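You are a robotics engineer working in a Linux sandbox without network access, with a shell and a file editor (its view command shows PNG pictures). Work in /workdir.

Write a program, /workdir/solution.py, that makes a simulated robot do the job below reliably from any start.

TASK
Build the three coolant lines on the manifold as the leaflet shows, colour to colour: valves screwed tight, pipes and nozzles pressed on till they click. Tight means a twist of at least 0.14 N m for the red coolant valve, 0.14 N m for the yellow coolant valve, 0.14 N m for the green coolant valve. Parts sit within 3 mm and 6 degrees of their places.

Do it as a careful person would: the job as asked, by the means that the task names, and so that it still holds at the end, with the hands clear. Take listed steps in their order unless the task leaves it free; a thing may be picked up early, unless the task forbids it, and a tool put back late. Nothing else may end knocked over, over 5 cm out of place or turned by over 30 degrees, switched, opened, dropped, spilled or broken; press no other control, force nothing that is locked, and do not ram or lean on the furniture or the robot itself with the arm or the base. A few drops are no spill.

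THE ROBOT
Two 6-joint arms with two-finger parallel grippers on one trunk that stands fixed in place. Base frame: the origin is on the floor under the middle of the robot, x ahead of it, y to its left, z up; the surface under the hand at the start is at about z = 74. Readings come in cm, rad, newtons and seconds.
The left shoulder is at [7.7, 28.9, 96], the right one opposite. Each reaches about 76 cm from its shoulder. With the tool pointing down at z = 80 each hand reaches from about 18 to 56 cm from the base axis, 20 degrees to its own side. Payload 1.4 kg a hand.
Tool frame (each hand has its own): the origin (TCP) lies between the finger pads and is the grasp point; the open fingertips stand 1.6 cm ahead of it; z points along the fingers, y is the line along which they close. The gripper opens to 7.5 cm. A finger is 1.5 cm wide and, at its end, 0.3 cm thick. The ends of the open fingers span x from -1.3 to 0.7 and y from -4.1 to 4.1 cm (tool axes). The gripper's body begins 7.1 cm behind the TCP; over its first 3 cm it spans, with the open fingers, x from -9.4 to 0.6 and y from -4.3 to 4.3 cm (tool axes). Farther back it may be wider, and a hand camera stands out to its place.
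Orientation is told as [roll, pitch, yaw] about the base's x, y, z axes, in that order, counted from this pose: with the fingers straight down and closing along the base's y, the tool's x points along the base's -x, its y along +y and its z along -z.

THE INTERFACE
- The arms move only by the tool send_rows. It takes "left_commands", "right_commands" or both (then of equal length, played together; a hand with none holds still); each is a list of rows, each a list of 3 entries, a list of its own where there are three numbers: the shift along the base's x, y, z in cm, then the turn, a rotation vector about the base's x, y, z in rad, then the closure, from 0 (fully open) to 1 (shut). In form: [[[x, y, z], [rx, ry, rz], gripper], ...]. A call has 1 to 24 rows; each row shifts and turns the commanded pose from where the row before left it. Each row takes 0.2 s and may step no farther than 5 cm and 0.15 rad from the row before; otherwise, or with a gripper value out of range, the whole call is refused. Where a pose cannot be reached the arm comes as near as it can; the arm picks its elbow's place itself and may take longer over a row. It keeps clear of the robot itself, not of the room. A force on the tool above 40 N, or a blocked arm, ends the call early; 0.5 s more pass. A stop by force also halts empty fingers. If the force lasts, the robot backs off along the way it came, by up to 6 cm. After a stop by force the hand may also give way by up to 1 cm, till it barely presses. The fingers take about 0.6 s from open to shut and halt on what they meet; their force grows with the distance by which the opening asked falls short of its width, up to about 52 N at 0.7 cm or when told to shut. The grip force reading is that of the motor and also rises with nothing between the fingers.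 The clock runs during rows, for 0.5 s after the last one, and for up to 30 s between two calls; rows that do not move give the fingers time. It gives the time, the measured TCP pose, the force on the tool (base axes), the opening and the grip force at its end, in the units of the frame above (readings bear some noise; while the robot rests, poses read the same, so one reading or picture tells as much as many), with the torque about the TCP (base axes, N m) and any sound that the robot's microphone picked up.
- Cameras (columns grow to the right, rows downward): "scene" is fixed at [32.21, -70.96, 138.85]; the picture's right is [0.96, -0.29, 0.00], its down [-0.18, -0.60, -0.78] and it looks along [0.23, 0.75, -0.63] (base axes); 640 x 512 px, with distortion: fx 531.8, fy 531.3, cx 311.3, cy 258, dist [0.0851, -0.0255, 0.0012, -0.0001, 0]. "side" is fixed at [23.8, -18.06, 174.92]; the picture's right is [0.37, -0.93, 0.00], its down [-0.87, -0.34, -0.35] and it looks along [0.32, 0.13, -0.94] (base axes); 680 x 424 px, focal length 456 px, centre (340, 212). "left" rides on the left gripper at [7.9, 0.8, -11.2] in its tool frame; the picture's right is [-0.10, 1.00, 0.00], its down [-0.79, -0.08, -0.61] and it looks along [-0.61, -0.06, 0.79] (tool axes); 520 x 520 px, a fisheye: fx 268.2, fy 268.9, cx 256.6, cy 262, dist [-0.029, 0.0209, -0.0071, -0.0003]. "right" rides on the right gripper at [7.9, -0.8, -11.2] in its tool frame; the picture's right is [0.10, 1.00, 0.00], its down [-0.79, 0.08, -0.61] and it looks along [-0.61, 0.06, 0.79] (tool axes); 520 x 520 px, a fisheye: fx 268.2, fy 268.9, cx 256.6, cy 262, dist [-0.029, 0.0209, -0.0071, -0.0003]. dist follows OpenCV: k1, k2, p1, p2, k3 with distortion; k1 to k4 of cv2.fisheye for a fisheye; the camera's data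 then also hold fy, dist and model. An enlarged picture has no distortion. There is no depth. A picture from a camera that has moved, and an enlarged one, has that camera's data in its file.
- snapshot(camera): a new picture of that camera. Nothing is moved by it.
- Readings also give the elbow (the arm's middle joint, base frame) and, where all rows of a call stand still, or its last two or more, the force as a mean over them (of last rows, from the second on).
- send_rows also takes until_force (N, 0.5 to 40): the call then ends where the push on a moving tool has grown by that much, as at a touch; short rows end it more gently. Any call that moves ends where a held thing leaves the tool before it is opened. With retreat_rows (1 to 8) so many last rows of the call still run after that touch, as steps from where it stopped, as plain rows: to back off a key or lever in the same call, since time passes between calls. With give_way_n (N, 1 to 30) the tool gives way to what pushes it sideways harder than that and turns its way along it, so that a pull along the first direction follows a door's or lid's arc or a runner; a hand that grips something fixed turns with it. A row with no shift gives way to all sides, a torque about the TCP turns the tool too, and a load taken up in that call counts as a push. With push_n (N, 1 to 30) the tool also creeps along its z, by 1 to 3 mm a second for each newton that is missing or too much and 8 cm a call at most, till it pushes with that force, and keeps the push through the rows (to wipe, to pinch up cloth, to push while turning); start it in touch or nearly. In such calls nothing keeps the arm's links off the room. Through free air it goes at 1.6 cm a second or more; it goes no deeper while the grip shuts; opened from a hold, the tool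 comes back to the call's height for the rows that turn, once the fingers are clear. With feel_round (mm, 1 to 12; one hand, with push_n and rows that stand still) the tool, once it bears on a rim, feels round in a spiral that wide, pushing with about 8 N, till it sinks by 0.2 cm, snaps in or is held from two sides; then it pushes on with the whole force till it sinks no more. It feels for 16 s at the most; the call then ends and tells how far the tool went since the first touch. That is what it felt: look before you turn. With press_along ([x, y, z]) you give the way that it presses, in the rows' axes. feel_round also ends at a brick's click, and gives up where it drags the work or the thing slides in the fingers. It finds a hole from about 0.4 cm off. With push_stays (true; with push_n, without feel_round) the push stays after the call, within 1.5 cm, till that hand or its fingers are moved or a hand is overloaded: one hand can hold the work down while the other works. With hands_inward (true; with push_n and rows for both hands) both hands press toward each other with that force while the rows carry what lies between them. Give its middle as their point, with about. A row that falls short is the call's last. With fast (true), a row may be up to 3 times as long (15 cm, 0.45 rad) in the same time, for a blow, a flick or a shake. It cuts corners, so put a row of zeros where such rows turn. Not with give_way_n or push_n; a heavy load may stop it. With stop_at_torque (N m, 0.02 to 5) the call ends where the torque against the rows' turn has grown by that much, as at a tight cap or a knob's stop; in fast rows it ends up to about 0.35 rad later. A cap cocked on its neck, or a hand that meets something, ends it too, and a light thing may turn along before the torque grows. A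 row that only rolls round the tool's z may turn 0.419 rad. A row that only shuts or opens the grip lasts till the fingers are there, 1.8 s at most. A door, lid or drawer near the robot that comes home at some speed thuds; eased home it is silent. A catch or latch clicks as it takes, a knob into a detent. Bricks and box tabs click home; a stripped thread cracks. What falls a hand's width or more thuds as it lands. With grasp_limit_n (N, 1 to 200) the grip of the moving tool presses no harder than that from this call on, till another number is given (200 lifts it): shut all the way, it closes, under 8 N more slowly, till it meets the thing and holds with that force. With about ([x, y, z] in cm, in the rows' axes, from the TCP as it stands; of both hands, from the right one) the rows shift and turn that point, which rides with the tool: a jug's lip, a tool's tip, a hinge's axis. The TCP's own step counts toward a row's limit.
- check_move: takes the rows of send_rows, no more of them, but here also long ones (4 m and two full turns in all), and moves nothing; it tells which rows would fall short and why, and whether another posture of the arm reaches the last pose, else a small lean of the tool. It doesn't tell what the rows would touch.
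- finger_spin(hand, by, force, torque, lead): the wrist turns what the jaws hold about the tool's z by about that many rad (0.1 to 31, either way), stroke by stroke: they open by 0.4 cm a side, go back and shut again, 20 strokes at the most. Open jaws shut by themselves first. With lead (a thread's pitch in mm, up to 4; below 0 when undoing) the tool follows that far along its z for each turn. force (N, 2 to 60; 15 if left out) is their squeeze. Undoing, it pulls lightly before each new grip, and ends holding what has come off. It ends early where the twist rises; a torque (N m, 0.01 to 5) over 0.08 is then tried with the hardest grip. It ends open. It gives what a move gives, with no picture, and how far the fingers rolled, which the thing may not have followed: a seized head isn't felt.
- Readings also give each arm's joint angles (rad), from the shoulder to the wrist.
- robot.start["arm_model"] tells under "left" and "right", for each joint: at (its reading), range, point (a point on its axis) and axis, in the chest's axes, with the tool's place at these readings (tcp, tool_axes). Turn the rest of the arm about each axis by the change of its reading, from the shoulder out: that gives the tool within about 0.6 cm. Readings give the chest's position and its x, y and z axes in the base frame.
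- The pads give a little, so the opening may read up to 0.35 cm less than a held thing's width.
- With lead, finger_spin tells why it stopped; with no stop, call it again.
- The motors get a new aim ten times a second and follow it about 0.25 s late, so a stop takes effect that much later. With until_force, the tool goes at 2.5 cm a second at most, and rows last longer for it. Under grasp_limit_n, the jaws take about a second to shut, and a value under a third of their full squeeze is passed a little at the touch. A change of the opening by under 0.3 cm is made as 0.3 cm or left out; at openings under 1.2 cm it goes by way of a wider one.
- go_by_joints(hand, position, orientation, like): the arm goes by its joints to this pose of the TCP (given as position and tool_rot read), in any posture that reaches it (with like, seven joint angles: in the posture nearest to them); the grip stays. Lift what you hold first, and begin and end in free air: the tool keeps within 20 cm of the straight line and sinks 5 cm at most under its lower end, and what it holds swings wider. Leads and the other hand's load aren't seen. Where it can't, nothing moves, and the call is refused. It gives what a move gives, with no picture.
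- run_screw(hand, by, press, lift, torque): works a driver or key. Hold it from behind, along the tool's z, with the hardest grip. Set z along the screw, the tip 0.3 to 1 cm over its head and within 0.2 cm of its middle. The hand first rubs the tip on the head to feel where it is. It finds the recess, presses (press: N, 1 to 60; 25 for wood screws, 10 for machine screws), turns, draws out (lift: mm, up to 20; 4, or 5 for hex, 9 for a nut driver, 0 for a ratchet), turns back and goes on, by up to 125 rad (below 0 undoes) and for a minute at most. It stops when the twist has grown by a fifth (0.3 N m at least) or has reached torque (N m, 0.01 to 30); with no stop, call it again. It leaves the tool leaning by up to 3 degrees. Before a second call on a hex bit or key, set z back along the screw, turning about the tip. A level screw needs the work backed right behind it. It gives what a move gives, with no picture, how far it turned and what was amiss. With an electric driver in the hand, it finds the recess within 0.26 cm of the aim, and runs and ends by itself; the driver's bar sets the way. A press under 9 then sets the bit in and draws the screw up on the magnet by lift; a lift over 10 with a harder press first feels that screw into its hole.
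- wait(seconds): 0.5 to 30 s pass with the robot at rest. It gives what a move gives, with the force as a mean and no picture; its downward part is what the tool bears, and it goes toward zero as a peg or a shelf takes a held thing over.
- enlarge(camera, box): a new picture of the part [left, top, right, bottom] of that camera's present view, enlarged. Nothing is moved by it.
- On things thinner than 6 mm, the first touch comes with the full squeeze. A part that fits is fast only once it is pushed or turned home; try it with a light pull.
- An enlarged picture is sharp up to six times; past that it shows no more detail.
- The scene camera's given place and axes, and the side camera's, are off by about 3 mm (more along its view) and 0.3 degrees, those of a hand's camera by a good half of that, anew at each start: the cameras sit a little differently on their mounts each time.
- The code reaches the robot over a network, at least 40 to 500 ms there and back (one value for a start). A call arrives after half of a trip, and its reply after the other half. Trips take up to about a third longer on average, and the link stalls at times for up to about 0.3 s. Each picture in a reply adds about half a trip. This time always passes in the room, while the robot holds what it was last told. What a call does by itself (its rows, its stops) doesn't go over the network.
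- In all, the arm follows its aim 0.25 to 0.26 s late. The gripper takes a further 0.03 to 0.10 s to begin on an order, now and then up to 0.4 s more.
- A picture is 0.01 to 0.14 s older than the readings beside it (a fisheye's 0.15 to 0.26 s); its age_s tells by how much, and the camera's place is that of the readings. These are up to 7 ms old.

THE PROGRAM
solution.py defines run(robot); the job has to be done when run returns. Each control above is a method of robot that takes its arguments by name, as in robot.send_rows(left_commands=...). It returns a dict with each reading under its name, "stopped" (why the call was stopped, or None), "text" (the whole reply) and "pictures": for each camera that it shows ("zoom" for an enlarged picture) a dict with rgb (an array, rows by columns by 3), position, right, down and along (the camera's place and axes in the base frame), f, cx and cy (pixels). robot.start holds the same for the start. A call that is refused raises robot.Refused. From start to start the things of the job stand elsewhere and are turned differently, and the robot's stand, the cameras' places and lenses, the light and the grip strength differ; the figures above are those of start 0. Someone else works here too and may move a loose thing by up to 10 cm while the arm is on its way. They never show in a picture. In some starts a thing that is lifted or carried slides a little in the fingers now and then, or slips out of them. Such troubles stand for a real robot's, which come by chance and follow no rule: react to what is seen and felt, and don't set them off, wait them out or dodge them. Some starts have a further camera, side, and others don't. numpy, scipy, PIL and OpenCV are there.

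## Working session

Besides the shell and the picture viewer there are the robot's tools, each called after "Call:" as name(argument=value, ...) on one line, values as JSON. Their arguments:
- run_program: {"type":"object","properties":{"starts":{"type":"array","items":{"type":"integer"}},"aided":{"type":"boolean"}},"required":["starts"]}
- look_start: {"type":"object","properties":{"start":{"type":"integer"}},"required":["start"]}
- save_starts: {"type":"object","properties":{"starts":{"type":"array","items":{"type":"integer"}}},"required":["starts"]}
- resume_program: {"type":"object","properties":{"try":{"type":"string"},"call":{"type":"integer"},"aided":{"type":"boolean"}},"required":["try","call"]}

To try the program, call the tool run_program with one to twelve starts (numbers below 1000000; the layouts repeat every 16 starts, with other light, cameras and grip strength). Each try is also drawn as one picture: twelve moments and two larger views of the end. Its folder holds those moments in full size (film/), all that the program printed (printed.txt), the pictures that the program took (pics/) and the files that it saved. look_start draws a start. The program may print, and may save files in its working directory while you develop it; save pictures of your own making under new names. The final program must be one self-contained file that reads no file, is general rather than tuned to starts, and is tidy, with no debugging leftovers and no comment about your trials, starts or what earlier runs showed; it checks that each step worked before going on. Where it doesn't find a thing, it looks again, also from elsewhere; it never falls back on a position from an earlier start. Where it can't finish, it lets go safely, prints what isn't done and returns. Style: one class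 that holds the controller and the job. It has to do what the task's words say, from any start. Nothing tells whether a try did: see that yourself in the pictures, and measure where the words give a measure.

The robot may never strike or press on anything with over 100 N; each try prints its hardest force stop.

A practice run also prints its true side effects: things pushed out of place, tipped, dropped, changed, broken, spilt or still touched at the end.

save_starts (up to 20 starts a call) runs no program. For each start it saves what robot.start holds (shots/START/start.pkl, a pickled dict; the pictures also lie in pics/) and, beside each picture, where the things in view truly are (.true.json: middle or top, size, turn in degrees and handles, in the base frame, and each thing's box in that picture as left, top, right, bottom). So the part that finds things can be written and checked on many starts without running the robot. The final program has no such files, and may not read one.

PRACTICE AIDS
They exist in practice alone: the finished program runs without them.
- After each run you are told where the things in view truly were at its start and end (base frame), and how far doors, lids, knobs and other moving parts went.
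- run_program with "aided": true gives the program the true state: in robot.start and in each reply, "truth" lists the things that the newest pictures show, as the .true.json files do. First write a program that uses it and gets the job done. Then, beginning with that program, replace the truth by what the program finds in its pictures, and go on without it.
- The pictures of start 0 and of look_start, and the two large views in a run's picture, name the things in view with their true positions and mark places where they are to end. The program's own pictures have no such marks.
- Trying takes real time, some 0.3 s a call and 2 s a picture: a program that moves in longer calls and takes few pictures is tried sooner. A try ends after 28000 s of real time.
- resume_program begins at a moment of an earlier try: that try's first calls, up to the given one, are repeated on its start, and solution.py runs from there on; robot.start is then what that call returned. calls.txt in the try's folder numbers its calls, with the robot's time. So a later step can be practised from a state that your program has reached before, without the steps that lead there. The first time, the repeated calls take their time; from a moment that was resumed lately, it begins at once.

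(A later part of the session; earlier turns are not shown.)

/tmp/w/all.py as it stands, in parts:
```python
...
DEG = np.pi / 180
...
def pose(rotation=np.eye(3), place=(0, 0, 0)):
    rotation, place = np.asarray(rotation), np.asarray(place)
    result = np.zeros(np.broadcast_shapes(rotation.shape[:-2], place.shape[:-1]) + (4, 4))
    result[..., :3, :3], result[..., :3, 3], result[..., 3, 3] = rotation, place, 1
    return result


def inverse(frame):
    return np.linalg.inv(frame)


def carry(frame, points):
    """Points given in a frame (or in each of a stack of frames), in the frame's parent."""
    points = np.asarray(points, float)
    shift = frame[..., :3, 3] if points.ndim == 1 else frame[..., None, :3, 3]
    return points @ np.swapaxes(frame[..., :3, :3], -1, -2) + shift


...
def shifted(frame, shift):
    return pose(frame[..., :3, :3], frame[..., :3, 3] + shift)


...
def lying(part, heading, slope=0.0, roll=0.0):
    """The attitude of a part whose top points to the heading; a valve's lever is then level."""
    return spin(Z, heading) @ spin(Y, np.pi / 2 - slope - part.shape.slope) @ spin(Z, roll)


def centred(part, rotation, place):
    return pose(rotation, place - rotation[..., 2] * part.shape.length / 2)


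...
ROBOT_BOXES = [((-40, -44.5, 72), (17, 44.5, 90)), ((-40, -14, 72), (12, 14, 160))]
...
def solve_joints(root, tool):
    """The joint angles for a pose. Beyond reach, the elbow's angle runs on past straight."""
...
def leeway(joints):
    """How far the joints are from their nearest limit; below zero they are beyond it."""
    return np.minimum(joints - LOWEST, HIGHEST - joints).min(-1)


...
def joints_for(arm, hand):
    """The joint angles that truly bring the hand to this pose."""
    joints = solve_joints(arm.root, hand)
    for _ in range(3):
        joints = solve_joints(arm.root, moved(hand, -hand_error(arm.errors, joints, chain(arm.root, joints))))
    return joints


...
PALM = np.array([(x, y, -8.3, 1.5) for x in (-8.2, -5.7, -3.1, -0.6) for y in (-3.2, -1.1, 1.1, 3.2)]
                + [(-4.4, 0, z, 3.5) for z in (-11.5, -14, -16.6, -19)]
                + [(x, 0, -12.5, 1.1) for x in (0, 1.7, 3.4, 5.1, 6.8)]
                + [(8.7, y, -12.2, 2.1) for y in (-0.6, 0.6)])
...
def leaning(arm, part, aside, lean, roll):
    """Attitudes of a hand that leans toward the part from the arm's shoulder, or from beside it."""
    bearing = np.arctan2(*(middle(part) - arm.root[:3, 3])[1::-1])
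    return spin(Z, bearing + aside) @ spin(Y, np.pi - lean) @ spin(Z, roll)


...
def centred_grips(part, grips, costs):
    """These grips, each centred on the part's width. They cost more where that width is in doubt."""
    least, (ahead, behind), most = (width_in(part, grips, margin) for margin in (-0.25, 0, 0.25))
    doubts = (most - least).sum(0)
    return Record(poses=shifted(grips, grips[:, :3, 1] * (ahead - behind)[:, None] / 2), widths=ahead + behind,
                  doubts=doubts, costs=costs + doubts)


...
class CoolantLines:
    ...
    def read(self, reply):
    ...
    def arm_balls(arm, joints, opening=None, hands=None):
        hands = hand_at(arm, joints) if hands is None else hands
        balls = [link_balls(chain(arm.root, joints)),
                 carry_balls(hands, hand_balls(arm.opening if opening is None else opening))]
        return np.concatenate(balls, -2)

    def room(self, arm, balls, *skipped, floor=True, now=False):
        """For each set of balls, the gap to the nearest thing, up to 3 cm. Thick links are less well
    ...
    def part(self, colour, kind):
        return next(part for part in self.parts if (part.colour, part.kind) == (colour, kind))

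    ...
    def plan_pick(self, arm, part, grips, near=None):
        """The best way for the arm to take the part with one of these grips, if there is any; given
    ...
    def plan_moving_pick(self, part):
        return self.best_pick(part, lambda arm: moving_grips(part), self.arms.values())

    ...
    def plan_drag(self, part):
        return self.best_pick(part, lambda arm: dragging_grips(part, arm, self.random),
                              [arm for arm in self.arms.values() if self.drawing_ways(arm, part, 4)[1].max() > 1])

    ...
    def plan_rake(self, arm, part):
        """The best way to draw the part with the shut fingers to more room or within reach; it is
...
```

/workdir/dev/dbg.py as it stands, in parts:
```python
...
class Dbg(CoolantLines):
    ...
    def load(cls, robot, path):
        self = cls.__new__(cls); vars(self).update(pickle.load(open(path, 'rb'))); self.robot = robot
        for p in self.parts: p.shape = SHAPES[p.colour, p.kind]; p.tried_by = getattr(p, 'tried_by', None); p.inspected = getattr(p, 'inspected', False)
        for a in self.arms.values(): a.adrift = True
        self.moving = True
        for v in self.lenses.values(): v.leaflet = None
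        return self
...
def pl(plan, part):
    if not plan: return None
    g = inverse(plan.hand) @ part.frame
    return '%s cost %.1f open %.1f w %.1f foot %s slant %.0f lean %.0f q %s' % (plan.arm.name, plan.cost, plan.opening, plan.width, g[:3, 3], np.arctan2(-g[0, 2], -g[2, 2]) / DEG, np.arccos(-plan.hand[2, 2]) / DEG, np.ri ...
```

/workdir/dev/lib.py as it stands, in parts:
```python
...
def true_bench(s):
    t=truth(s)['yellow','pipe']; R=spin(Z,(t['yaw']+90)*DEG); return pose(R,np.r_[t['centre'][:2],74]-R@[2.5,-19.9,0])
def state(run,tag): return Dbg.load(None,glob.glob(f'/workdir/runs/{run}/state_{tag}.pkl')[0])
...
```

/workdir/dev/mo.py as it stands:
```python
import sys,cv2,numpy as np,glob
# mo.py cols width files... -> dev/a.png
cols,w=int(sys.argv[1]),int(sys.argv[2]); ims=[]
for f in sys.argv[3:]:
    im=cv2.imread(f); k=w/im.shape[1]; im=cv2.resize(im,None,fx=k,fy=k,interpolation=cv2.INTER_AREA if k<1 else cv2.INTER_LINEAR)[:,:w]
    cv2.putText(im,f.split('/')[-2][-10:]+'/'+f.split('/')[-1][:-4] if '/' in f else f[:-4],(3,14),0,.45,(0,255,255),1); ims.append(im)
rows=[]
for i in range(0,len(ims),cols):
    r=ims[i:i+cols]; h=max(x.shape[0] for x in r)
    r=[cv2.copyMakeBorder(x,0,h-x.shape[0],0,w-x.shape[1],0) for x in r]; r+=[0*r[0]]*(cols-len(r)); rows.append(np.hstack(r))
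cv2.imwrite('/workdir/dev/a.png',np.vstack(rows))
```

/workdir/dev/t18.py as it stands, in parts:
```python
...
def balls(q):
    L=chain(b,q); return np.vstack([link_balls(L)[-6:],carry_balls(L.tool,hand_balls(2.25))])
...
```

```bash
cd /workdir/runs/063_start243/pics; ls 3[0-5]?_*.png | tr '\n' ' '; cd /workdir/dev; P=../runs/063_start243/pics; python3 mo.py 4 450 $P/313_zoom.png $P/315_right.png $P/316_zoom.png $P/322_zoom.png $P/324_right.png $P/325_zoom.png $P/345_zoom.png $P/346_zoom.png
```

```text
301_zoom.png 302_zoom.png 303_right.png 304_zoom.png 307_zoom.png 308_zoom.png 309_right.png 310_zoom.png 322_right.png 323_zoom.png 324_zoom.png 325_zoom.png 335_side.png 336_scene.png 337_side.png 338_scene.png 346_zoom.png 347_zoom.png 348_right.png 349_zoom.png 356_zoom.png 357_zoom.png 358_right.png 359_zoom.png [ WARN:0@0.010] global loadsave.cpp:275 findDecoder imread_('../runs/063_start243/pics/313_zoom.png'): can't open/read file: check file path/integrity
Traceback (most recent call last):
  File "/workdir/dev/mo.py", line 5, in <module>
    im=cv2.imread(f); k=w/im.shape[1]; im=cv2.resize(im,None,fx=k,fy=k,interpolation=cv2.INTER_AREA if k<1 else cv2.INTER_LINEAR)[:,:w]
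                          ^^^^^^^^
AttributeError: 'NoneType' object has no attribute 'shape'
```

View /workdir/dev/a.png

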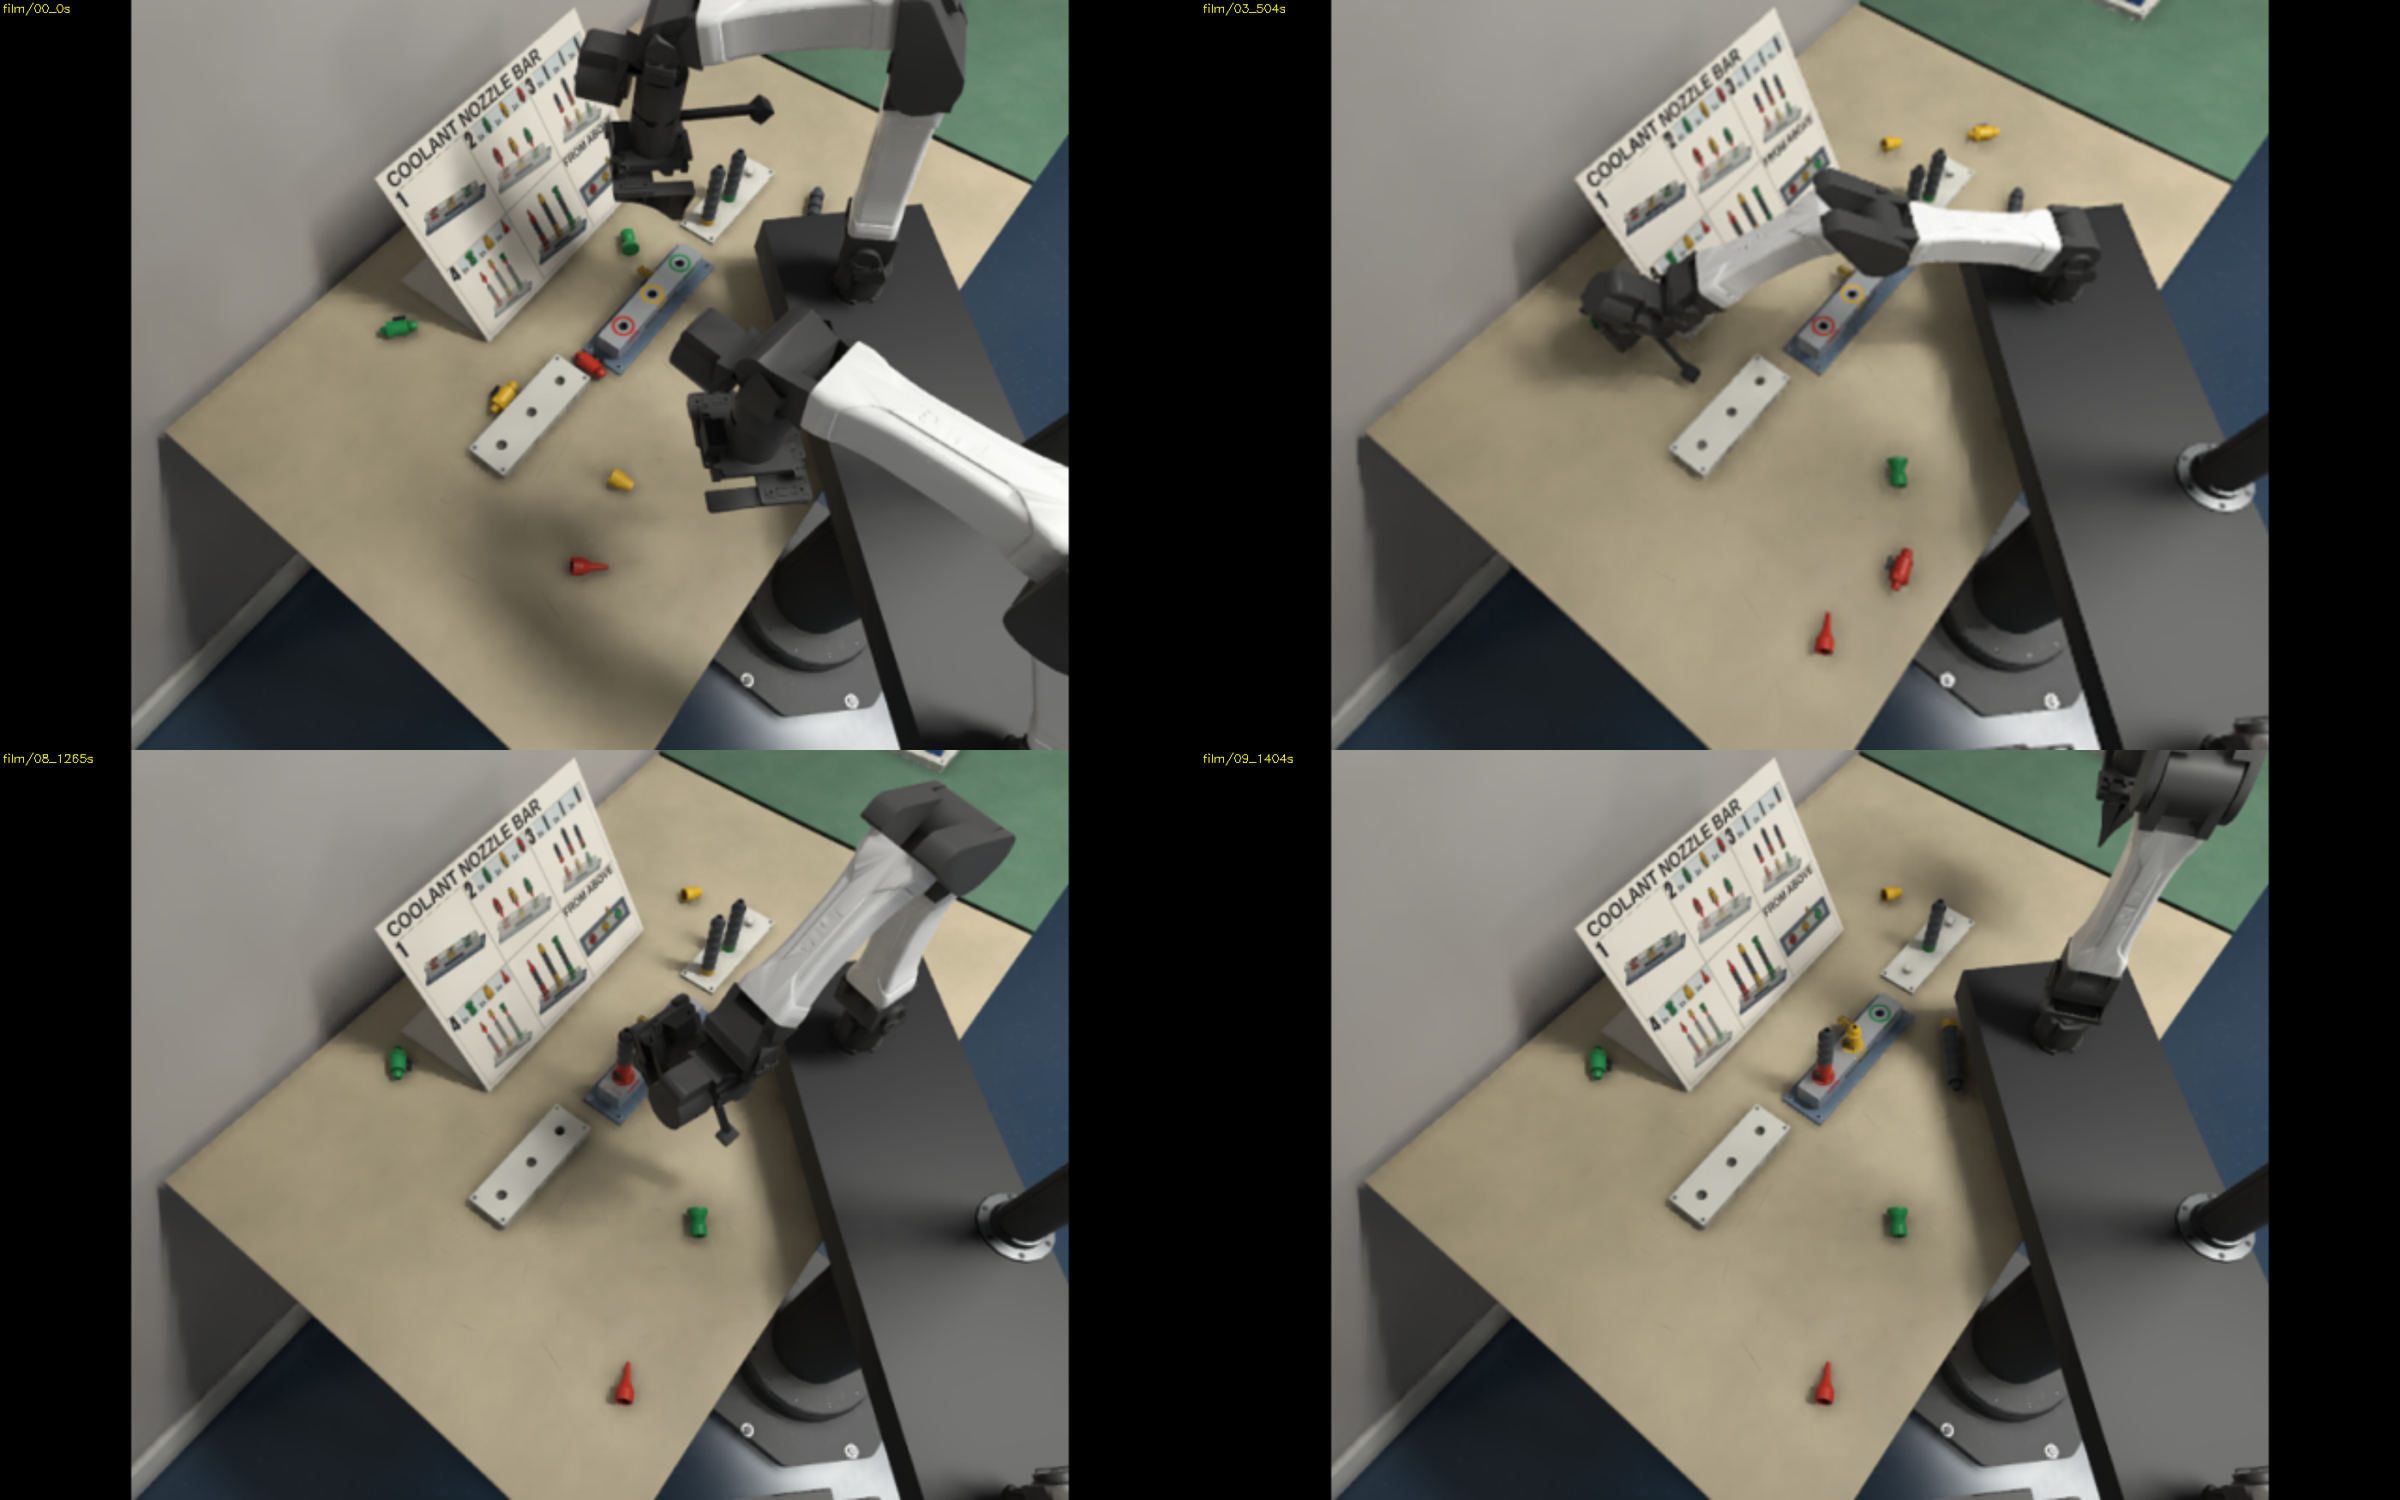

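```bash
cd /workdir/runs/063_start243/pics; python3 - <<'E'
import json,glob
for f in sorted(glob.glob('*_right.json')):
    d=json.load(open(f))
    if d['position'][0]>52: print(f,d.get('position'))
E
ls 2[0-4]?_*.png | tr '\n' ' '
```

```text
348_right.json [59.25, -32.97, 82.55]
358_right.json [61.0, -29.56, 79.22]
202_zoom.png 203_zoom.png 204_right.png 205_zoom.png 208_zoom.png 209_zoom.png 210_right.png 211_zoom.png 225_right.png 226_zoom.png 227_zoom.png 228_zoom.png 238_side.png 239_scene.png 240_side.png 241_scene.png 
```

```bash
cd /workdir/dev; P=../runs/063_start243/pics; ls $P/3[6-9]?_*.png | xargs -n1 basename | tr '\n' ' '; python3 mo.py 4 420 $P/346_zoom.png $P/347_zoom.png $P/348_right.png $P/349_zoom.png $P/356_zoom.png $P/357_zoom.png $P/358_right.png $P/359_zoom.png
```

```text
378_side.png 379_scene.png 380_zoom.png 381_zoom.png 382_zoom.png 383_side.png 384_scene.png 385_side.png 386_scene.png 387_side.png 388_scene.png 395_zoom.png 396_zoom.png 397_left.png 398_zoom.png 
```

View /workdir/dev/a.png

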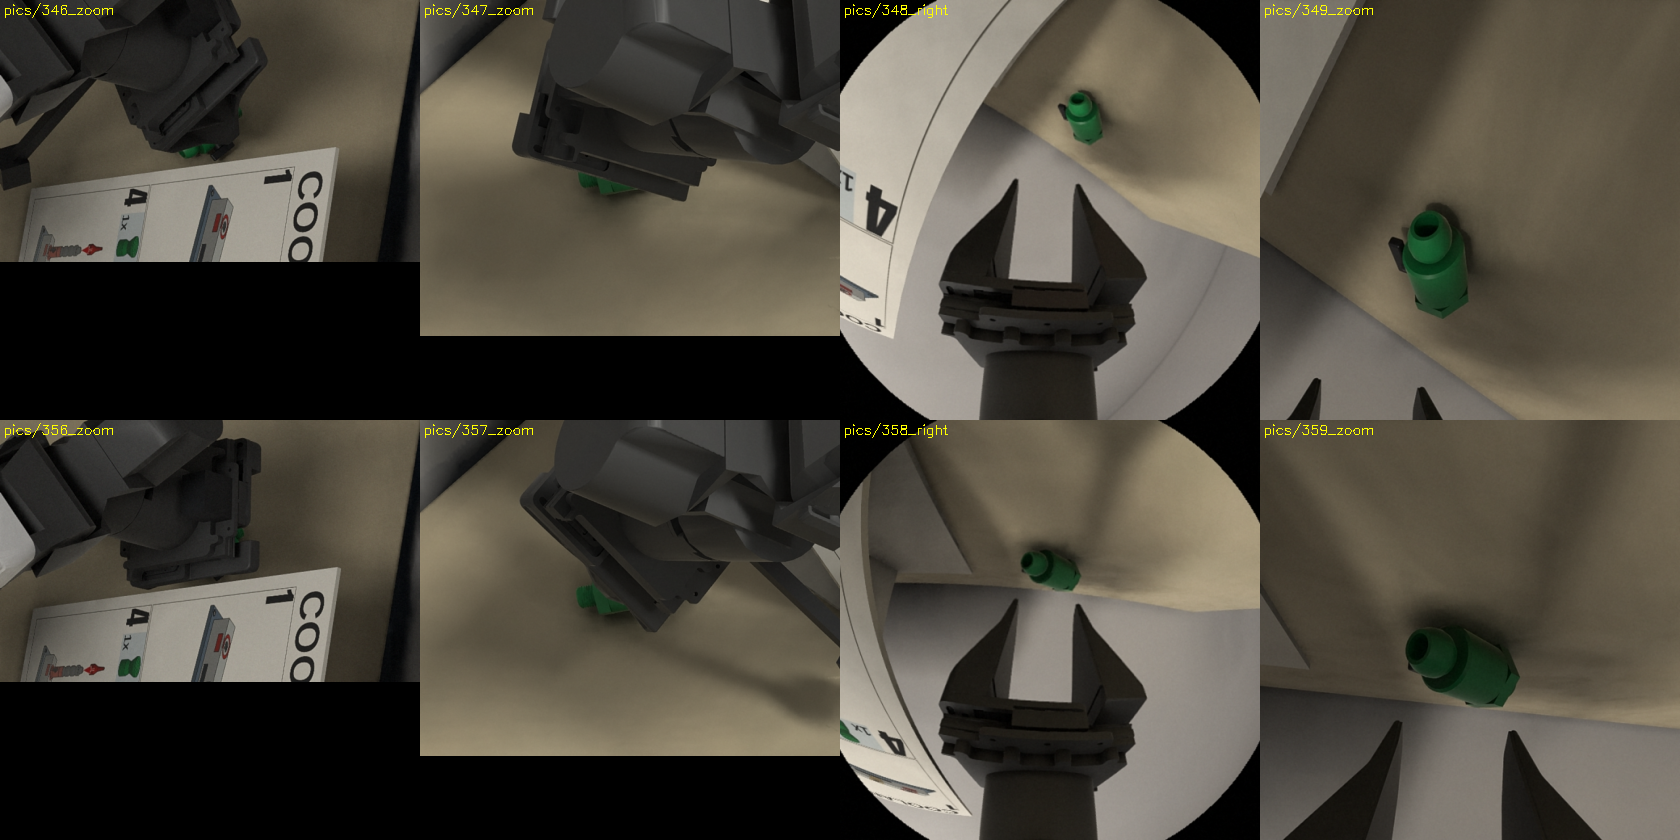

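```bash
cd /workdir/dev; cat > t39.py <<'E'
exec(open('/workdir/dev/lib.py').read())
job = state('055_start211', '08'); arm = job.arms['right']
B = inverse(true_bench(243))
v = job.part('green','valve'); v0 = v.frame
p = job.part('yellow','pipe')
def cases():
    v.frame = v0; yield 'valve0', v
    for roll in (0, np.pi):
        v.frame = centred(v, lying(v, 126*DEG, 0, roll), np.array([30.2,25.9,1.2])); yield 'valve1', v
    p.frame = centred(p, lying(p, 128*DEG), np.array([-12.9,-10,1.2])); yield 'pipe', p
_ld = leaflet_distance; RB = list(ROBOT_BOXES)
for len_ in (0, 0.7, 1.4, 2.1):
    leaflet_distance = lambda f, P: _ld(f, P) + len_
    ROBOT_BOXES[:] = [(np.array(a)+min(len_,1.4), np.array(b)-min(len_,1.4)) for a, b in RB]
    for name, q in cases():
        print(len_, name, 'move', pl(job.plan_moving_pick(q), q)); print('     drag', pl(job.plan_drag(q), q)); job.plan_rake(arm, q)
E
python3 t39.py
```

```text
0 valve0 move None
     drag right cost 7.7 open 4.6 w 2.8 foot [-2.07  1.16  3.44] slant -45 lean 55 q [ 1. 84. 31. 16. 27. -4.]
0 valve1 move None
     drag None
0 valve1 move None
     drag None
0 pipe move None
     drag None
0.7 valve0 move None
     drag right cost 5.1 open 5.7 w 3.9 foot [-1.47  1.73  3.02] slant -40 lean 54 q [-1. 84. 30. 18. 25. 10.]
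0.7 valve1 move None
     drag None
0.7 valve1 move None
     drag None
0.7 pipe move None
     drag left cost 8.4 open 3.2 w 2.3 foot [-7.22  2.11 10.12] slant -39 lean 55 q [-69.  66.  65.   3.  40.  15.]
1.4 valve0 move right cost 12.0 open 3.2 w 2.3 foot [-3.79 -0.    4.23] slant -50 lean 45 q [ -2.  82.  31.  25.  14. -21.]
     drag right cost 3.7 open 5.8 w 4.0 foot [-1.39  1.81  2.98] slant -36 lean 53 q [-2. 82. 35. 15. 21. 16.]
1.4 valve1 move None
     drag None
1.4 valve1 move None
     drag None
1.4 pipe move right cost 7.0 open 3.2 w 2.3 foot [11.32 -0.    5.17] slant 70 lean 23 q [ 31.  26. 146.  33.   8. -53.]
     drag left cost 6.5 open 3.3 w 2.4 foot [-7.36  1.2   8.08] slant -49 lean 46 q [-72.  76.  40.  28.  33.  14.]
2.1 valve0 move right cost 12.0 open 3.2 w 2.3 foot [-3.79 -0.    4.23] slant -50 lean 45 q [ -2.  82.  31.  25.  14. -21.]
     drag right cost 3.1 open 5.6 w 3.8 foot [-1.42  1.44  2.89] slant -39 lean 51 q [-4. 82. 34. 16. 13.  7.]
   0.0 rake plan right cost -1.4 stroke 4.07 way [-0.97 -0.26] tip [2.36 1.02 2.54] lean 56 [-5. 84. 29. 13. 12. 19.]
2.1 valve1 move None
     drag right cost 9.1 open 6.0 w 5.1 foot [-0.52 -3.01  2.72] slant -21 lean 55 q [-2. 85. 29. 18. 27. 13.]
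   0.0 rake plan right cost 5.3 stroke 1.10 way [-0.97 -0.26] tip [0.1  2.26 1.88] lean 56 [-3. 82. 34. 10. 15. -5.]
2.1 valve1 move None
     drag right cost 13.1 open 6.0 w 5.1 foot [ 1.75 -3.02  2.16] slant 55 lean 53 q [ -3.  85.  28.  18.  18. -15.]
2.1 pipe move right cost 7.0 open 3.2 w 2.3 foot [11.32 -0.    5.17] slant 70 lean 23 q [ 31.  26. 146.  33.   8. -53.]
     drag left cost 6.0 open 4.3 w 2.5 foot [-6.77  4.22  9.49] slant -40 lean 53 q [-70.  69.  57.  14.  43.  30.]
```

```bash
cd /workdir/dev; cat > t40.py <<'E'
exec(open('/workdir/dev/lib.py').read())
job = state('055_start211', '08'); arm = job.arms['right']
v = job.part('green','valve')
for k in range(3):
    plan = job.plan_drag(v); J = joints_for(arm, plan.hand); balls = job.arm_balls(arm, J, plan.opening)
    g = leaflet_distance(job.leaflet, balls[:, :3]) - balls[:, 3]
    print(pl(plan, v)); print([(int(i), round(float(g[i]), 1), float(balls[i,3])) for i in np.argsort(g)[:8]], len(balls), len(PALM))
# overlay the balls on pictures of the 211 run
import re
E
python3 t40.py; ls ../runs/055_start211/v04[2-9]*| head -30
```

```text
right cost 7.7 open 4.6 w 2.8 foot [-2.07  1.16  3.44] slant -45 lean 55 q [ 1. 84. 31. 16. 27. -4.]
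[(113, 0.4, 1.5), (100, 0.8, 1.15), (126, 0.8, 2.1), (127, 1.0, 2.1), (95, 1.1, 1.0308510638297872), (90, 1.4, 0.8819148936170212), (109, 1.6, 1.5), (99, 1.8, 1.15)] 128 27
right cost 8.3 open 3.4 w 2.5 foot [-2.85  1.04  4.12] slant -46 lean 57 q [  2.  80.  42.   8.  30. -12.]
[(113, 0.2, 1.5), (100, 1.0, 1.15), (126, 1.1, 2.1), (95, 1.3, 1.0308510638297872), (127, 1.3, 2.1), (90, 1.6, 0.8819148936170212), (109, 1.8, 1.5), (114, 1.8, 1.5)] 128 27
right cost 8.2 open 4.6 w 3.7 foot [-1.94  1.37  3.13] slant -44 lean 55 q [ 0. 86. 27. 18. 26. -2.]
[(113, 0.2, 1.5), (126, 0.5, 2.1), (100, 0.6, 1.15), (127, 0.8, 2.1), (95, 1.0, 1.0308510638297872), (90, 1.3, 0.8819148936170212), (109, 1.4, 1.5), (99, 1.6, 1.15)] 128 27
../runs/055_start211/v0425_061_right_m.jpg
../runs/055_start211/v0425_062_side_m.jpg
../runs/055_start211/v0425_063_scene_m.jpg
../runs/055_start211/v0434_064_right_m.jpg
../runs/055_start211/v0434_065_side_m.jpg
../runs/055_start211/v0434_066_scene_m.jpg
../runs/055_start211/v0472_067_right_m.jpg
../runs/055_start211/v0472_068_side_m.jpg
../runs/055_start211/v0472_069_scene_m.jpg
../runs/055_start211/v0480_070_right_m.jpg
../runs/055_start211/v0480_071_side_m.jpg
../runs/055_start211/v0480_072_scene_m.jpg
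../runs/055_start211/v0480_073_right_green.jpg
../runs/055_start211/v0480_074_side_green.jpg
../runs/055_start211/v0480_075_scene_green.jpg
```

```bash
cd /workdir/dev; cat > t41.py <<'E'
exec(open('/workdir/dev/lib.py').read())
job = state('055_start211', '08'); arm = job.arms['right']
v = job.part('green','valve'); v0 = v.frame; p = job.part('yellow','pipe')
def pinches(part, arm, C):
    aside, lean, roll, station, depth, rise = C.T
    rotations = leaning(arm, part, aside, lean, roll / np.maximum(np.abs(lean), 0.25))
    points = carry(part.frame, np.outer(station, Z)) + np.outer(rise, Z)
    hands = pose(rotations, points - depth[:, None] * rotations[..., 2])
    skews = np.abs(rotations[..., 1] @ part.frame[:3, 2])
    costs = depth + 3 * rise + 2 * np.abs(roll) + 2 * skews + 0.4 * np.abs(station - part.shape.length / 2)
    return hands, costs
def refine(part, arm):
    low, high = np.array([[-1.2, -0.5, -0.85, 0.6, 0.4, -0.1], [1.2, 1.25, 0.85, part.shape.length - 0.6, 1.15, 0.4]])
    C = job.random.uniform(low, high, (80000, 6))
    for spread in (0.08, 0.05, 0.03, 0.02, 0.01, 0):
        hands, costs = pinches(part, arm, C)
        k = np.flatnonzero(leeway(solve_joints(arm.root, hands)) > -0.05)[:3000]
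        if not len(k): return
        C = C[k]; g = centred_grips(part, inverse(part.frame) @ hands[k], costs[k])
        H = part.frame @ g.poses; op = np.minimum(g.widths + 1.3, 7.5)
        tot = g.costs.copy(); pen = []
        for rise in (0, 3.5):
            HH = shifted(H, rise * Z); J = joints_for(arm, HH); gaps = job.room(arm, job.arm_balls(arm, J, op, HH)); free = leeway(J)
            pen.append(5 * np.maximum(0.3 - free, 0) + 6 * np.maximum(0.55 - gaps, 0) + 0.5 * np.maximum(1.2 - gaps, 0) + 100 * np.maximum(0.05 - free, 0) + 20 * np.maximum(0.25 - gaps, 0))
        tot += np.maximum(*pen); o = np.argsort(tot)[:60]
        print('  ', spread, tot[o[0]].round(2), C[o[0]], 'w', g.widths[o[0]].round(1), 'doubt', g.doubts[o[0]].round(1), 'skew %.0f' % (np.arcsin(abs(g.poses[o[0]][2,1]))/DEG))
        C = np.clip(np.tile(C[o], (40, 1)) + job.random.normal(0, spread, (2400, 6)) * (high - low), low, high)
    return g
def cases():
    v.frame = v0; yield 'valve0', v, arm
    for roll in (0, np.pi):
        v.frame = centred(v, lying(v, 126*DEG, 0, roll), np.array([30.2,25.9,1.2])); yield 'valve1', v, arm
    p.frame = centred(p, lying(p, 128*DEG), np.array([-12.9,-10,1.2])); yield 'pipe', p, arm; yield 'pipe', p, job.arms['left']
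for name, q, a in cases():
    print(name); t = time.process_time(); g = refine(q, a); print(pl(job.plan_pick(a, q, g), q), time.process_time() - t)
E
python3 t41.py
```

```text
valve0
   0.08 9.0 [-0.47  0.96 -0.24  2.87  1.06  0.3 ] w 3.8 doubt 0.9 skew 29
   0.05 8.29 [-0.54  0.95 -0.32  4.23  1.01  0.37] w 2.9 doubt 0.6 skew 30
   0.03 7.1 [-0.47  0.96 -0.34  3.57  1.    0.29] w 2.9 doubt 0.5 skew 25
   0.02 6.75 [-0.44  1.   -0.58  3.92  1.09  0.38] w 2.5 doubt 0.2 skew 15
   0.01 6.46 [-0.46  0.99 -0.54  3.79  1.14  0.4 ] w 2.5 doubt 0.2 skew 17
   0 6.39 [-0.46  1.   -0.54  3.77  1.09  0.4 ] w 2.5 doubt 0.2 skew 18
right cost 6.6 open 5.5 w 3.7 foot [-1.53  1.44  3.1 ] slant -43 lean 56 q [ 0. 86. 28. 17. 27. -1.] 5.790944485000001
valve1
   0.08 39.2 [-0.53  1.11 -0.8   4.96  1.08  0.15] w 3.6 doubt 1.1 skew 53
   0.05 34.04 [-0.51  1.08 -0.72  5.    1.15  0.08] w 3.6 doubt 1.1 skew 56
   0.03 28.12 [-0.52  1.05 -0.43  4.68  1.02  0.4 ] w 4.4 doubt 0.6 skew 64
   0.02 23.74 [-0.46  1.01 -0.45  5.    1.07  0.38] w 3.8 doubt 1.3 skew 66
   0.01 22.44 [-0.5   1.03 -0.48  5.    1.15  0.13] w 3.8 doubt 1.2 skew 64
   0 21.65 [-0.49  1.02 -0.36  5.    1.12  0.38] w 3.8 doubt 1.3 skew 66
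None 5.810819749
valve1
   0.08 44.83 [-0.49  1.05 -0.45  4.17  0.85 -0.04] w 5.0 doubt 0.1 skew 65
   0.05 32.74 [-0.59  1.    0.09  4.78  1.15  0.24] w 3.6 doubt 1.1 skew 54
   0.03 24.62 [-0.55  0.99 -0.04  4.95  1.14  0.25] w 3.7 doubt 1.2 skew 60
   0.02 23.41 [-0.51  1.02 -0.39  5.    1.14  0.25] w 3.8 doubt 1.2 skew 65
   0.01 22.03 [-0.49  1.03 -0.49  4.96  1.15  0.31] w 3.8 doubt 1.2 skew 64
   0 20.35 [-0.5   1.03 -0.47  5.    1.14  0.32] w 3.8 doubt 1.2 skew 64
None 5.737720179999998
pipe
   0.08 30.75 [-0.04 -0.5  -0.75 11.87  1.12  0.18] w 2.4 doubt 0.0 skew 21
   0.05 26.72 [ 0.67 -0.45  0.85 12.1   1.12  0.12] w 1.5 doubt 0.8 skew 2
   0.03 24.92 [ 0.45 -0.5   0.84 12.1   1.06  0.33] w 1.5 doubt 0.8 skew 2
   0.02 24.26 [ 0.54 -0.5   0.85 12.1   1.11  0.32] w 1.5 doubt 0.8 skew 5
   0.01 23.81 [ 0.46 -0.5   0.81 12.07  1.14  0.31] w 1.5 doubt 0.8 skew 6
   0 23.54 [ 0.43 -0.5   0.79 12.07  1.11  0.38] w 1.5 doubt 0.8 skew 6
None 5.102676808000002
pipe
   0.08 29.04 [-0.84  0.93 -0.28 11.99  1.12 -0.05] w 2.4 doubt 0.7 skew 20
   0.05 26.24 [-0.96  0.95 -0.22 12.1   1.15 -0.  ] w 2.6 doubt 0.8 skew 29
   0.03 25.35 [-0.94  0.96 -0.1  12.1   1.09 -0.03] w 2.7 doubt 0.0 skew 33
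   0.02 24.08 [-0.97  0.96 -0.11 12.1   1.15 -0.03] w 2.7 doubt 0.0 skew 34
   0.01 23.79 [-1.01  0.97 -0.09 12.1   1.13 -0.02] w 2.8 doubt 0.0 skew 37
   0 23.33 [-1.03  0.97 -0.07 12.1   1.14 -0.02] w 2.8 doubt 0.0 skew 39
None 4.852590238999998
```

```bash
cd /workdir/runs; grep -h -A14 "DRAG\|RAKE" 049_*/log.txt 055_*/log.txt 05[0-8]_*/log.txt 2>/dev/null | grep "DRAG\|RAKE\|TROUBLE\|dragged\|raked\|shut\|replan" | awk '!s[$0]++' | sed -e 's/ sc [0-9.]*//; s/foot \[[^]]*\]//; s/q \[[^]]*\]//; s/slope [-0-9]*//' | cut -c1-150 | head -120
```

```text
 298.7 DRAG green valve [28.39 28.09  1.29] head -130  right cost 6.8 open 4.7 w 2.9  slant -36 lean 53 
 313.0 replan right cost 7.4 open 5.2 w 3.4  slant -38 lean 54 
 318.9 replan right cost 7.4 open 5.0 w 3.2  slant -42 lean 55 
 336.1 shut 2.52
 344.5 dragged green valve [22.87 28.22  1.24] head -151 
 164.5 DRAG yellow nozzle [ 6.33 -1.37  1.21] head -18  right cost 2.9 open 4.5 w 2.7  slant 122 lean 19 
 200.7 replan right cost 3.4 open 5.0 w 3.2  slant 123 lean 17 
 207.5 replan right cost 3.4 open 5.0 w 3.2  slant 122 lean 16 
 221.2 shut 2.28
 227.8 dragged yellow nozzle [ 6.56 -0.66  1.01] head 26 
 316.7 RAKE yellow valve [28.89 31.04  1.5 ] head -103 
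 322.5 shut 0.0
 347.4 raked yellow valve [26.11 32.85  1.55] head -105 
 347.4 DRAG yellow valve [26.11 32.85  1.55] head -105  left cost 3.2 open 7.5 w 6.1  slant -21 lean 53 
 361.2 replan left cost 3.5 open 7.5 w 6.1  slant -40 lean 53 
 365.7 replan left cost 4.0 open 7.5 w 6.1  slant -32 lean 53 
 378.3 shut 5.58
 388.6 dragged yellow valve [21.64 40.38  1.42] head -104 
 428.5 DRAG yellow nozzle [18.02 33.94  1.02] head -77  left cost 2.7 open 4.7 w 2.9  slant 150 lean 48 
 441.8 replan left cost 2.7 open 4.6 w 2.8  slant 147 lean 46 
 447.0 replan left cost 2.6 open 4.6 w 2.8  slant 152 lean 49 
 460.6 shut 2.34
 469.4 dragged yellow nozzle [12.87 37.    1.23] head -56 
 251.5 DRAG green valve [25.51 24.01  1.26] head -102  left cost 6.6 open 7.5 w 6.1  slant 99 lean 55 
 267.2 replan left cost 5.8 open 7.5 w 6.1  slant 147 lean 54 
 271.8 replan left cost 5.8 open 7.5 w 6.0  slant 115 lean 54 
 282.6 shut 5.57
 292.7 dragged green valve [23.29 32.64  1.26] head -101 
 469.6 RAKE green nozzle [28.34 26.76  1.81] head -113 
 476.3 shut 0.0
 506.1 raked green nozzle [28.95 28.4   1.78] head -130 
 506.1 RAKE green nozzle [28.95 28.4   1.78] head -130 
 513.2 shut 0.0
 535.2 raked green nozzle [27.35 25.22  1.69] head -103 
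 535.2 RAKE green nozzle [27.35 25.22  1.69] head -103 
 542.5 shut 0.0
 566.4 raked green nozzle [27.87 26.07  1.73] head -121 
 566.4 RAKE green nozzle [27.87 26.07  1.73] head -121 
 573.6 shut 0.0
 597.9 raked green nozzle [28.28 28.1   1.72] head -119 
 597.9 RAKE green nozzle [28.28 28.1   1.72] head -119 
 604.7 shut 0.0
 626.0 raked green nozzle [27.59 26.04  1.68] head -77 
 626.0 RAKE green nozzle [27.59 26.04  1.68] head -77 
 634.7 shut 0.0
 656.4 raked green nozzle [27.93 27.33  1.84] head -109 
 656.4 RAKE green nozzle [27.93 27.33  1.84] head -109 
 663.2 shut 0.0
 684.6 raked green nozzle [28.3  28.85  1.83] head -122 
 684.6 TROUBLE green nozzle RuntimeError('it could not be laid handily')
 753.8 DRAG red nozzle [9.75 6.97 0.7 ] head -119  right cost 3.0 open 4.3 w 2.5  slant -73 lean 36 
 780.9 replan right cost 3.1 open 4.2 w 2.4  slant -72 lean 35 
 788.3 replan right cost 3.4 open 4.2 w 2.4  slant -71 lean 37 
 804.7 shut 2.3
 816.1 dragged red nozzle [ 9.7  -2.16  0.77] head -115 
 873.7 RAKE green nozzle [28.3  28.85  1.83] head -122 
 892.2 shut 0.0
 916.9 raked green nozzle [26.43 26.3   1.73] head -73 
 916.9 RAKE green nozzle [26.43 26.3   1.73] head -73 
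 926.4 shut 0.0
 953.9 raked green nozzle [24.9  24.28  1.57] head -25 
 953.9 DRAG green nozzle [24.9  24.28  1.57] head -25  left cost 2.3 open 4.3 w 2.5  slant 138 lean 53 
 972.4 replan left cost 2.3 open 4.2 w 2.4  slant 138 lean 53 
 978.5 replan left cost 2.4 open 4.3 w 2.5  slant 137 lean 54 
 992.8 shut 2.34
1004.4 dragged green nozzle [24.9  33.42  1.59] head -19 
1004.4 DRAG green nozzle [24.9  33.42  1.59] head -19  left cost 1.6 open 4.3 w 2.5  slant 137 lean 53 
1018.5 replan left cost 1.6 open 4.3 w 2.5  slant 137 lean 52 
1024.7 replan left cost 1.8 open 4.2 w 2.4  slant 138 lean 53 
1040.7 shut 2.34
1052.2 dragged green nozzle [16.01 35.74  1.49] head -19 
 320.8 DRAG red pipe [ 18.38 -31.94   0.86] head 77  right cost 4.2 open 5.2 w 3.4  slant 138 lean 48 
 342.2 replan right cost 5.3 open 5.2 w 3.4  slant 137 lean 48 
 347.3 replan right cost 5.1 open 5.9 w 4.1  slant 146 lean 51 
 360.5 shut 2.3
 368.9 dragged red pipe [ 15.15 -30.1    1.87] head 43 
 388.1 DRAG green valve [12.65  9.45  1.44] head 41  left cost 3.4 open 7.5 w 6.2  slant -161 lean 44 
 415.4 TROUBLE green valve RuntimeError('it is no longer where it was seen')
 427.7 RAKE yellow valve [26.15 20.99  1.57] head -10 
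 438.3 shut 0.0
 469.4 raked yellow valve [25.05 19.02  1.54] head 10 
 469.4 DRAG yellow valve [25.05 19.02  1.54] head 10  left cost 8.3 open 5.1 w 3.3  slant 147 lean 56 
 487.7 replan left cost 10.2 open 5.1 w 3.3  slant 160 lean 58 
 499.0 replan None
 499.0 TROUBLE yellow valve RuntimeError('it can not be gripped as it lies')
 526.4 replan right cost 1.8 open 5.0 w 3.2  slant 120 lean 30 
 569.8 RAKE yellow valve [25.42 19.02  1.42] head 10 
 584.8 shut 0.0
 611.0 raked yellow valve [20.96 17.13  1.34] head 10 
 611.0 DRAG yellow valve [20.96 17.13  1.34] head 10  left cost 5.0 open 4.1 w 2.3  slant 140 lean 52 
 629.7 replan left cost 6.9 open 5.1 w 3.3  slant 131 lean 47 
 639.0 replan left cost 5.7 open 5.1 w 3.3  slant 134 lean 47 
 659.6 shut 1.15
 671.5 dragged yellow valve [13.39 18.33  1.22] head 10 
 214.6 RAKE yellow valve [27.66 29.32  1.5 ] head 86 
 225.8 shut 0.0
 246.6 raked yellow valve [25.82 26.92  1.62] head 117 
 246.6 DRAG yellow valve [25.82 26.92  1.62] head 117  left cost 3.9 open 5.5 w 3.7  slant -46 lean 52 
 258.1 replan left cost 4.9 open 6.0 w 4.2  slant -47 lean 53 
 262.2 replan left cost 4.9 open 6.1 w 4.3  slant -50 lean 53 
 276.6 shut 1.54
 283.2 dragged yellow valve [25.93 28.25  1.51] head 175 
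 133.8 DRAG red nozzle [-1.98 33.76  1.  ] head 78  left cost 4.1 open 7.4 w 5.6  slant 163 lean 21 
 159.9 replan left cost 4.9 open 7.3 w 5.5  slant 162 lean 26 
 168.4 replan left cost 5.1 open 7.4 w 5.6  slant 147 lean 5 
 191.4 shut 5.13
 201.2 dragged red nozzle [-5.03 35.81  0.91] head 81 
 403.1 DRAG green valve [28.39 28.06  1.38] head -130  right cost 8.0 open 4.9 w 3.1  slant -44 lean 54 
 425.4 replan right cost 7.5 open 4.9 w 3.1  slant -43 lean 55 
 434.2 replan None
 434.2 TROUBLE green valve RuntimeError('it can not be gripped as it lies')
 451.8 DRAG green valve [28.37 28.07  1.29] head -130  right cost 8.4 open 4.9 w 3.1  slant -46 lean 54 
 472.3 replan right cost 7.9 open 5.6 w 3.8  slant -42 lean 56 
 480.1 replan right cost 7.0 open 5.6 w 3.8  slant -42 lean 55 
 499.7 shut 3.17
 508.3 dragged green valve [24.71 29.69  1.14] head -156 
 476.4 DRAG red valve [21.58 25.5   1.14] head -72  left cost 3.1 open 5.5 w 3.7  slant 142 lean 51 
 503.1 replan left cost 2.9 open 5.6 w 3.8  slant 139 lean 49 
 509.8 replan left cost 3.1 open 5.6 w 3.8  slant 143 lean 52 
 527.8 shut 3.84
```

```bash
cd /workdir/dev; cat ed.py; grep -n "LIGHT_GRIP" src/*.py; sed -n 470,543p src/g_job.py
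```

```text
def sub(f,a,b,n=1):
    p='/workdir/dev/'+(f if '/' in f or f in('dbg.py',) else 'src/'+f); s=open(p).read()
    assert s.count(a)>=1,('missing',f,a[:60])
    assert n==0 or s.count(a)==n,('count',s.count(a),f,a[:60])
    open(p,'w').write(s.replace(a,b))
def between(f,a,b,new):
    p='/workdir/dev/src/'+f; s=open(p).read(); i=s.index(a); j=s.index(b,i+1) if b else len(s)
    open(p,'w').write(s[:i]+new+s[j:])
src/d_arm.py:19:FULL_GRIP, LIGHT_GRIP = 200, 12
src/g_job.py:332:        plan = self.grasp(part, plan, LIGHT_GRIP)
        """Measures how deep the valve is in its port and where its lever points."""
        views = self.close_views([arm.name] + self.fixed_cameras, middle(valve), 7)
        find_lever(views, valve)
        spread = spread_of([1e-3, 1e-3, 0.15], [1e-4, 1e-4, 5 * DEG])
        self.measure(arm, views, [valve], [freedom([valve], spread, valve.frame[:3, 3])], 0.4)

    def plan_sweep(self, arm, valve):
        """Poses of the hand round the valve's body, along the longest clockwise turn that it can make."""
        seats, sweeps = pose(spin(Z, np.arange(0, -360, -5) * DEG), self.seat(valve)), []
        for lean in (30, 20, 40, 10, 50, 0):
            hands = seats @ grip_across(3.6, lean * DEG, 0.3, 0.0)
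            sweeps.append(hands[longest_run(self.posture_costs(arm, hands, SWEEP_OPENING, valve) < 0.8)])
        return max(sweeps, key=len)

    def tighten(self, valve):
        """Screws the valve in, stroke by stroke, till it withstands the full twist."""
        ways = [(self.plan_sweep(arm, valve), arm) for arm in self.arms.values()]
        sweep, arm = max(ways, key=lambda way: len(way[0]))
        ensure(len(sweep) > 20, 'no hand has room to turn it')
        self.take_turn(arm)
        self.set_jaws(arm, SWEEP_OPENING)
        self.go_to(arm, shifted(sweep[0], 5 * Z))
        self.look_at_valve(arm, valve)
        if valve.share < 0.4:
            valve.frame, valve.in_port = None, False
        ensure(valve.in_port, 'it does not stand in its port')
        proofs = 0
        for _ in range(24):
            hands = shifted(sweep, valve.frame[:3, 3] - self.seat(valve))
            proofs = proofs + 1 if self.stroke(arm, valve, hands) else 0
            now = np.argmax(hands[:, :3, 1] @ arm.hand[:3, 1])
            self.follow(arm, hands[np.linspace(now, 0, now // 2 + 2).astype(int)], free=True)
            self.look_at_valve(arm, valve)
            if proofs and valve.frame[2, 3] - self.seat(valve)[2] < 0.12 * proofs:
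                valve.mounted = True
                return self.glide(arm, shifted(arm.hand, 5 * Z))
            ensure(proofs < 2, 'it is stuck above its seat')
        ensure(False, 'it does not get tight')

    def stroke(self, arm, valve, hands):
        """Grips the valve clear of its lever, turns it through the rest of these poses of the hand
        and lets go. Tells whether it is tight."""
        lever_sides = np.abs(hands[:-5, :3, 1] @ valve.frame[:3, 1])
        first = np.argmax(lever_sides <= max(np.sin(25 * DEG), lever_sides.min()))
        self.follow(arm, hands[np.linspace(0, first, first // 2 + 2).astype(int)])
        self.settle(arm, hands[first], 0.2)
        self.set_jaws(arm, 0)
        ensure(1.2 < arm.opening < 3.6, 'the fingers missed it')
        held = inverse(arm.hand) @ valve.frame
        stopped = not self.follow(arm, hands[first + 1:], stop_at_torque=TWIST)
        valve.frame = valve.frame @ pose(spin(Z, twist_between(valve.frame, arm.hand @ held)[5]))
        tight = stopped and self.withstands_twist(arm, valve)
        self.set_jaws(arm, SWEEP_OPENING)
        return tight

    def withstands_twist(self, arm, valve):
        """Twists the gripped valve on a little at a time. Tells whether it took the full twist."""
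        start, axis, twist = arm.hand, valve.frame[:3, 3], 0
        for angle in np.arange(3, 16, 3) * DEG:
            self.follow(arm, [moved(start, np.r_[0, 0, 0, -angle * Z], axis)])
            self.send(arm, [arm.aim] * 3)
            twist = arm.load[5] + np.cross(arm.hand[:3, 3] - axis, arm.load[:3])[2] / 100
            if twist > TWIST:
                break
        self.send(arm, [arm.motors])
        return twist > TWIST

    # ------------------------------------------------------------ the whole job

    def remoteness(self, part):
        if part.frame is None:
            return np.inf
        return min(length(middle(part) - arm.root[:3, 3]) for arm in self.arms.values())
```

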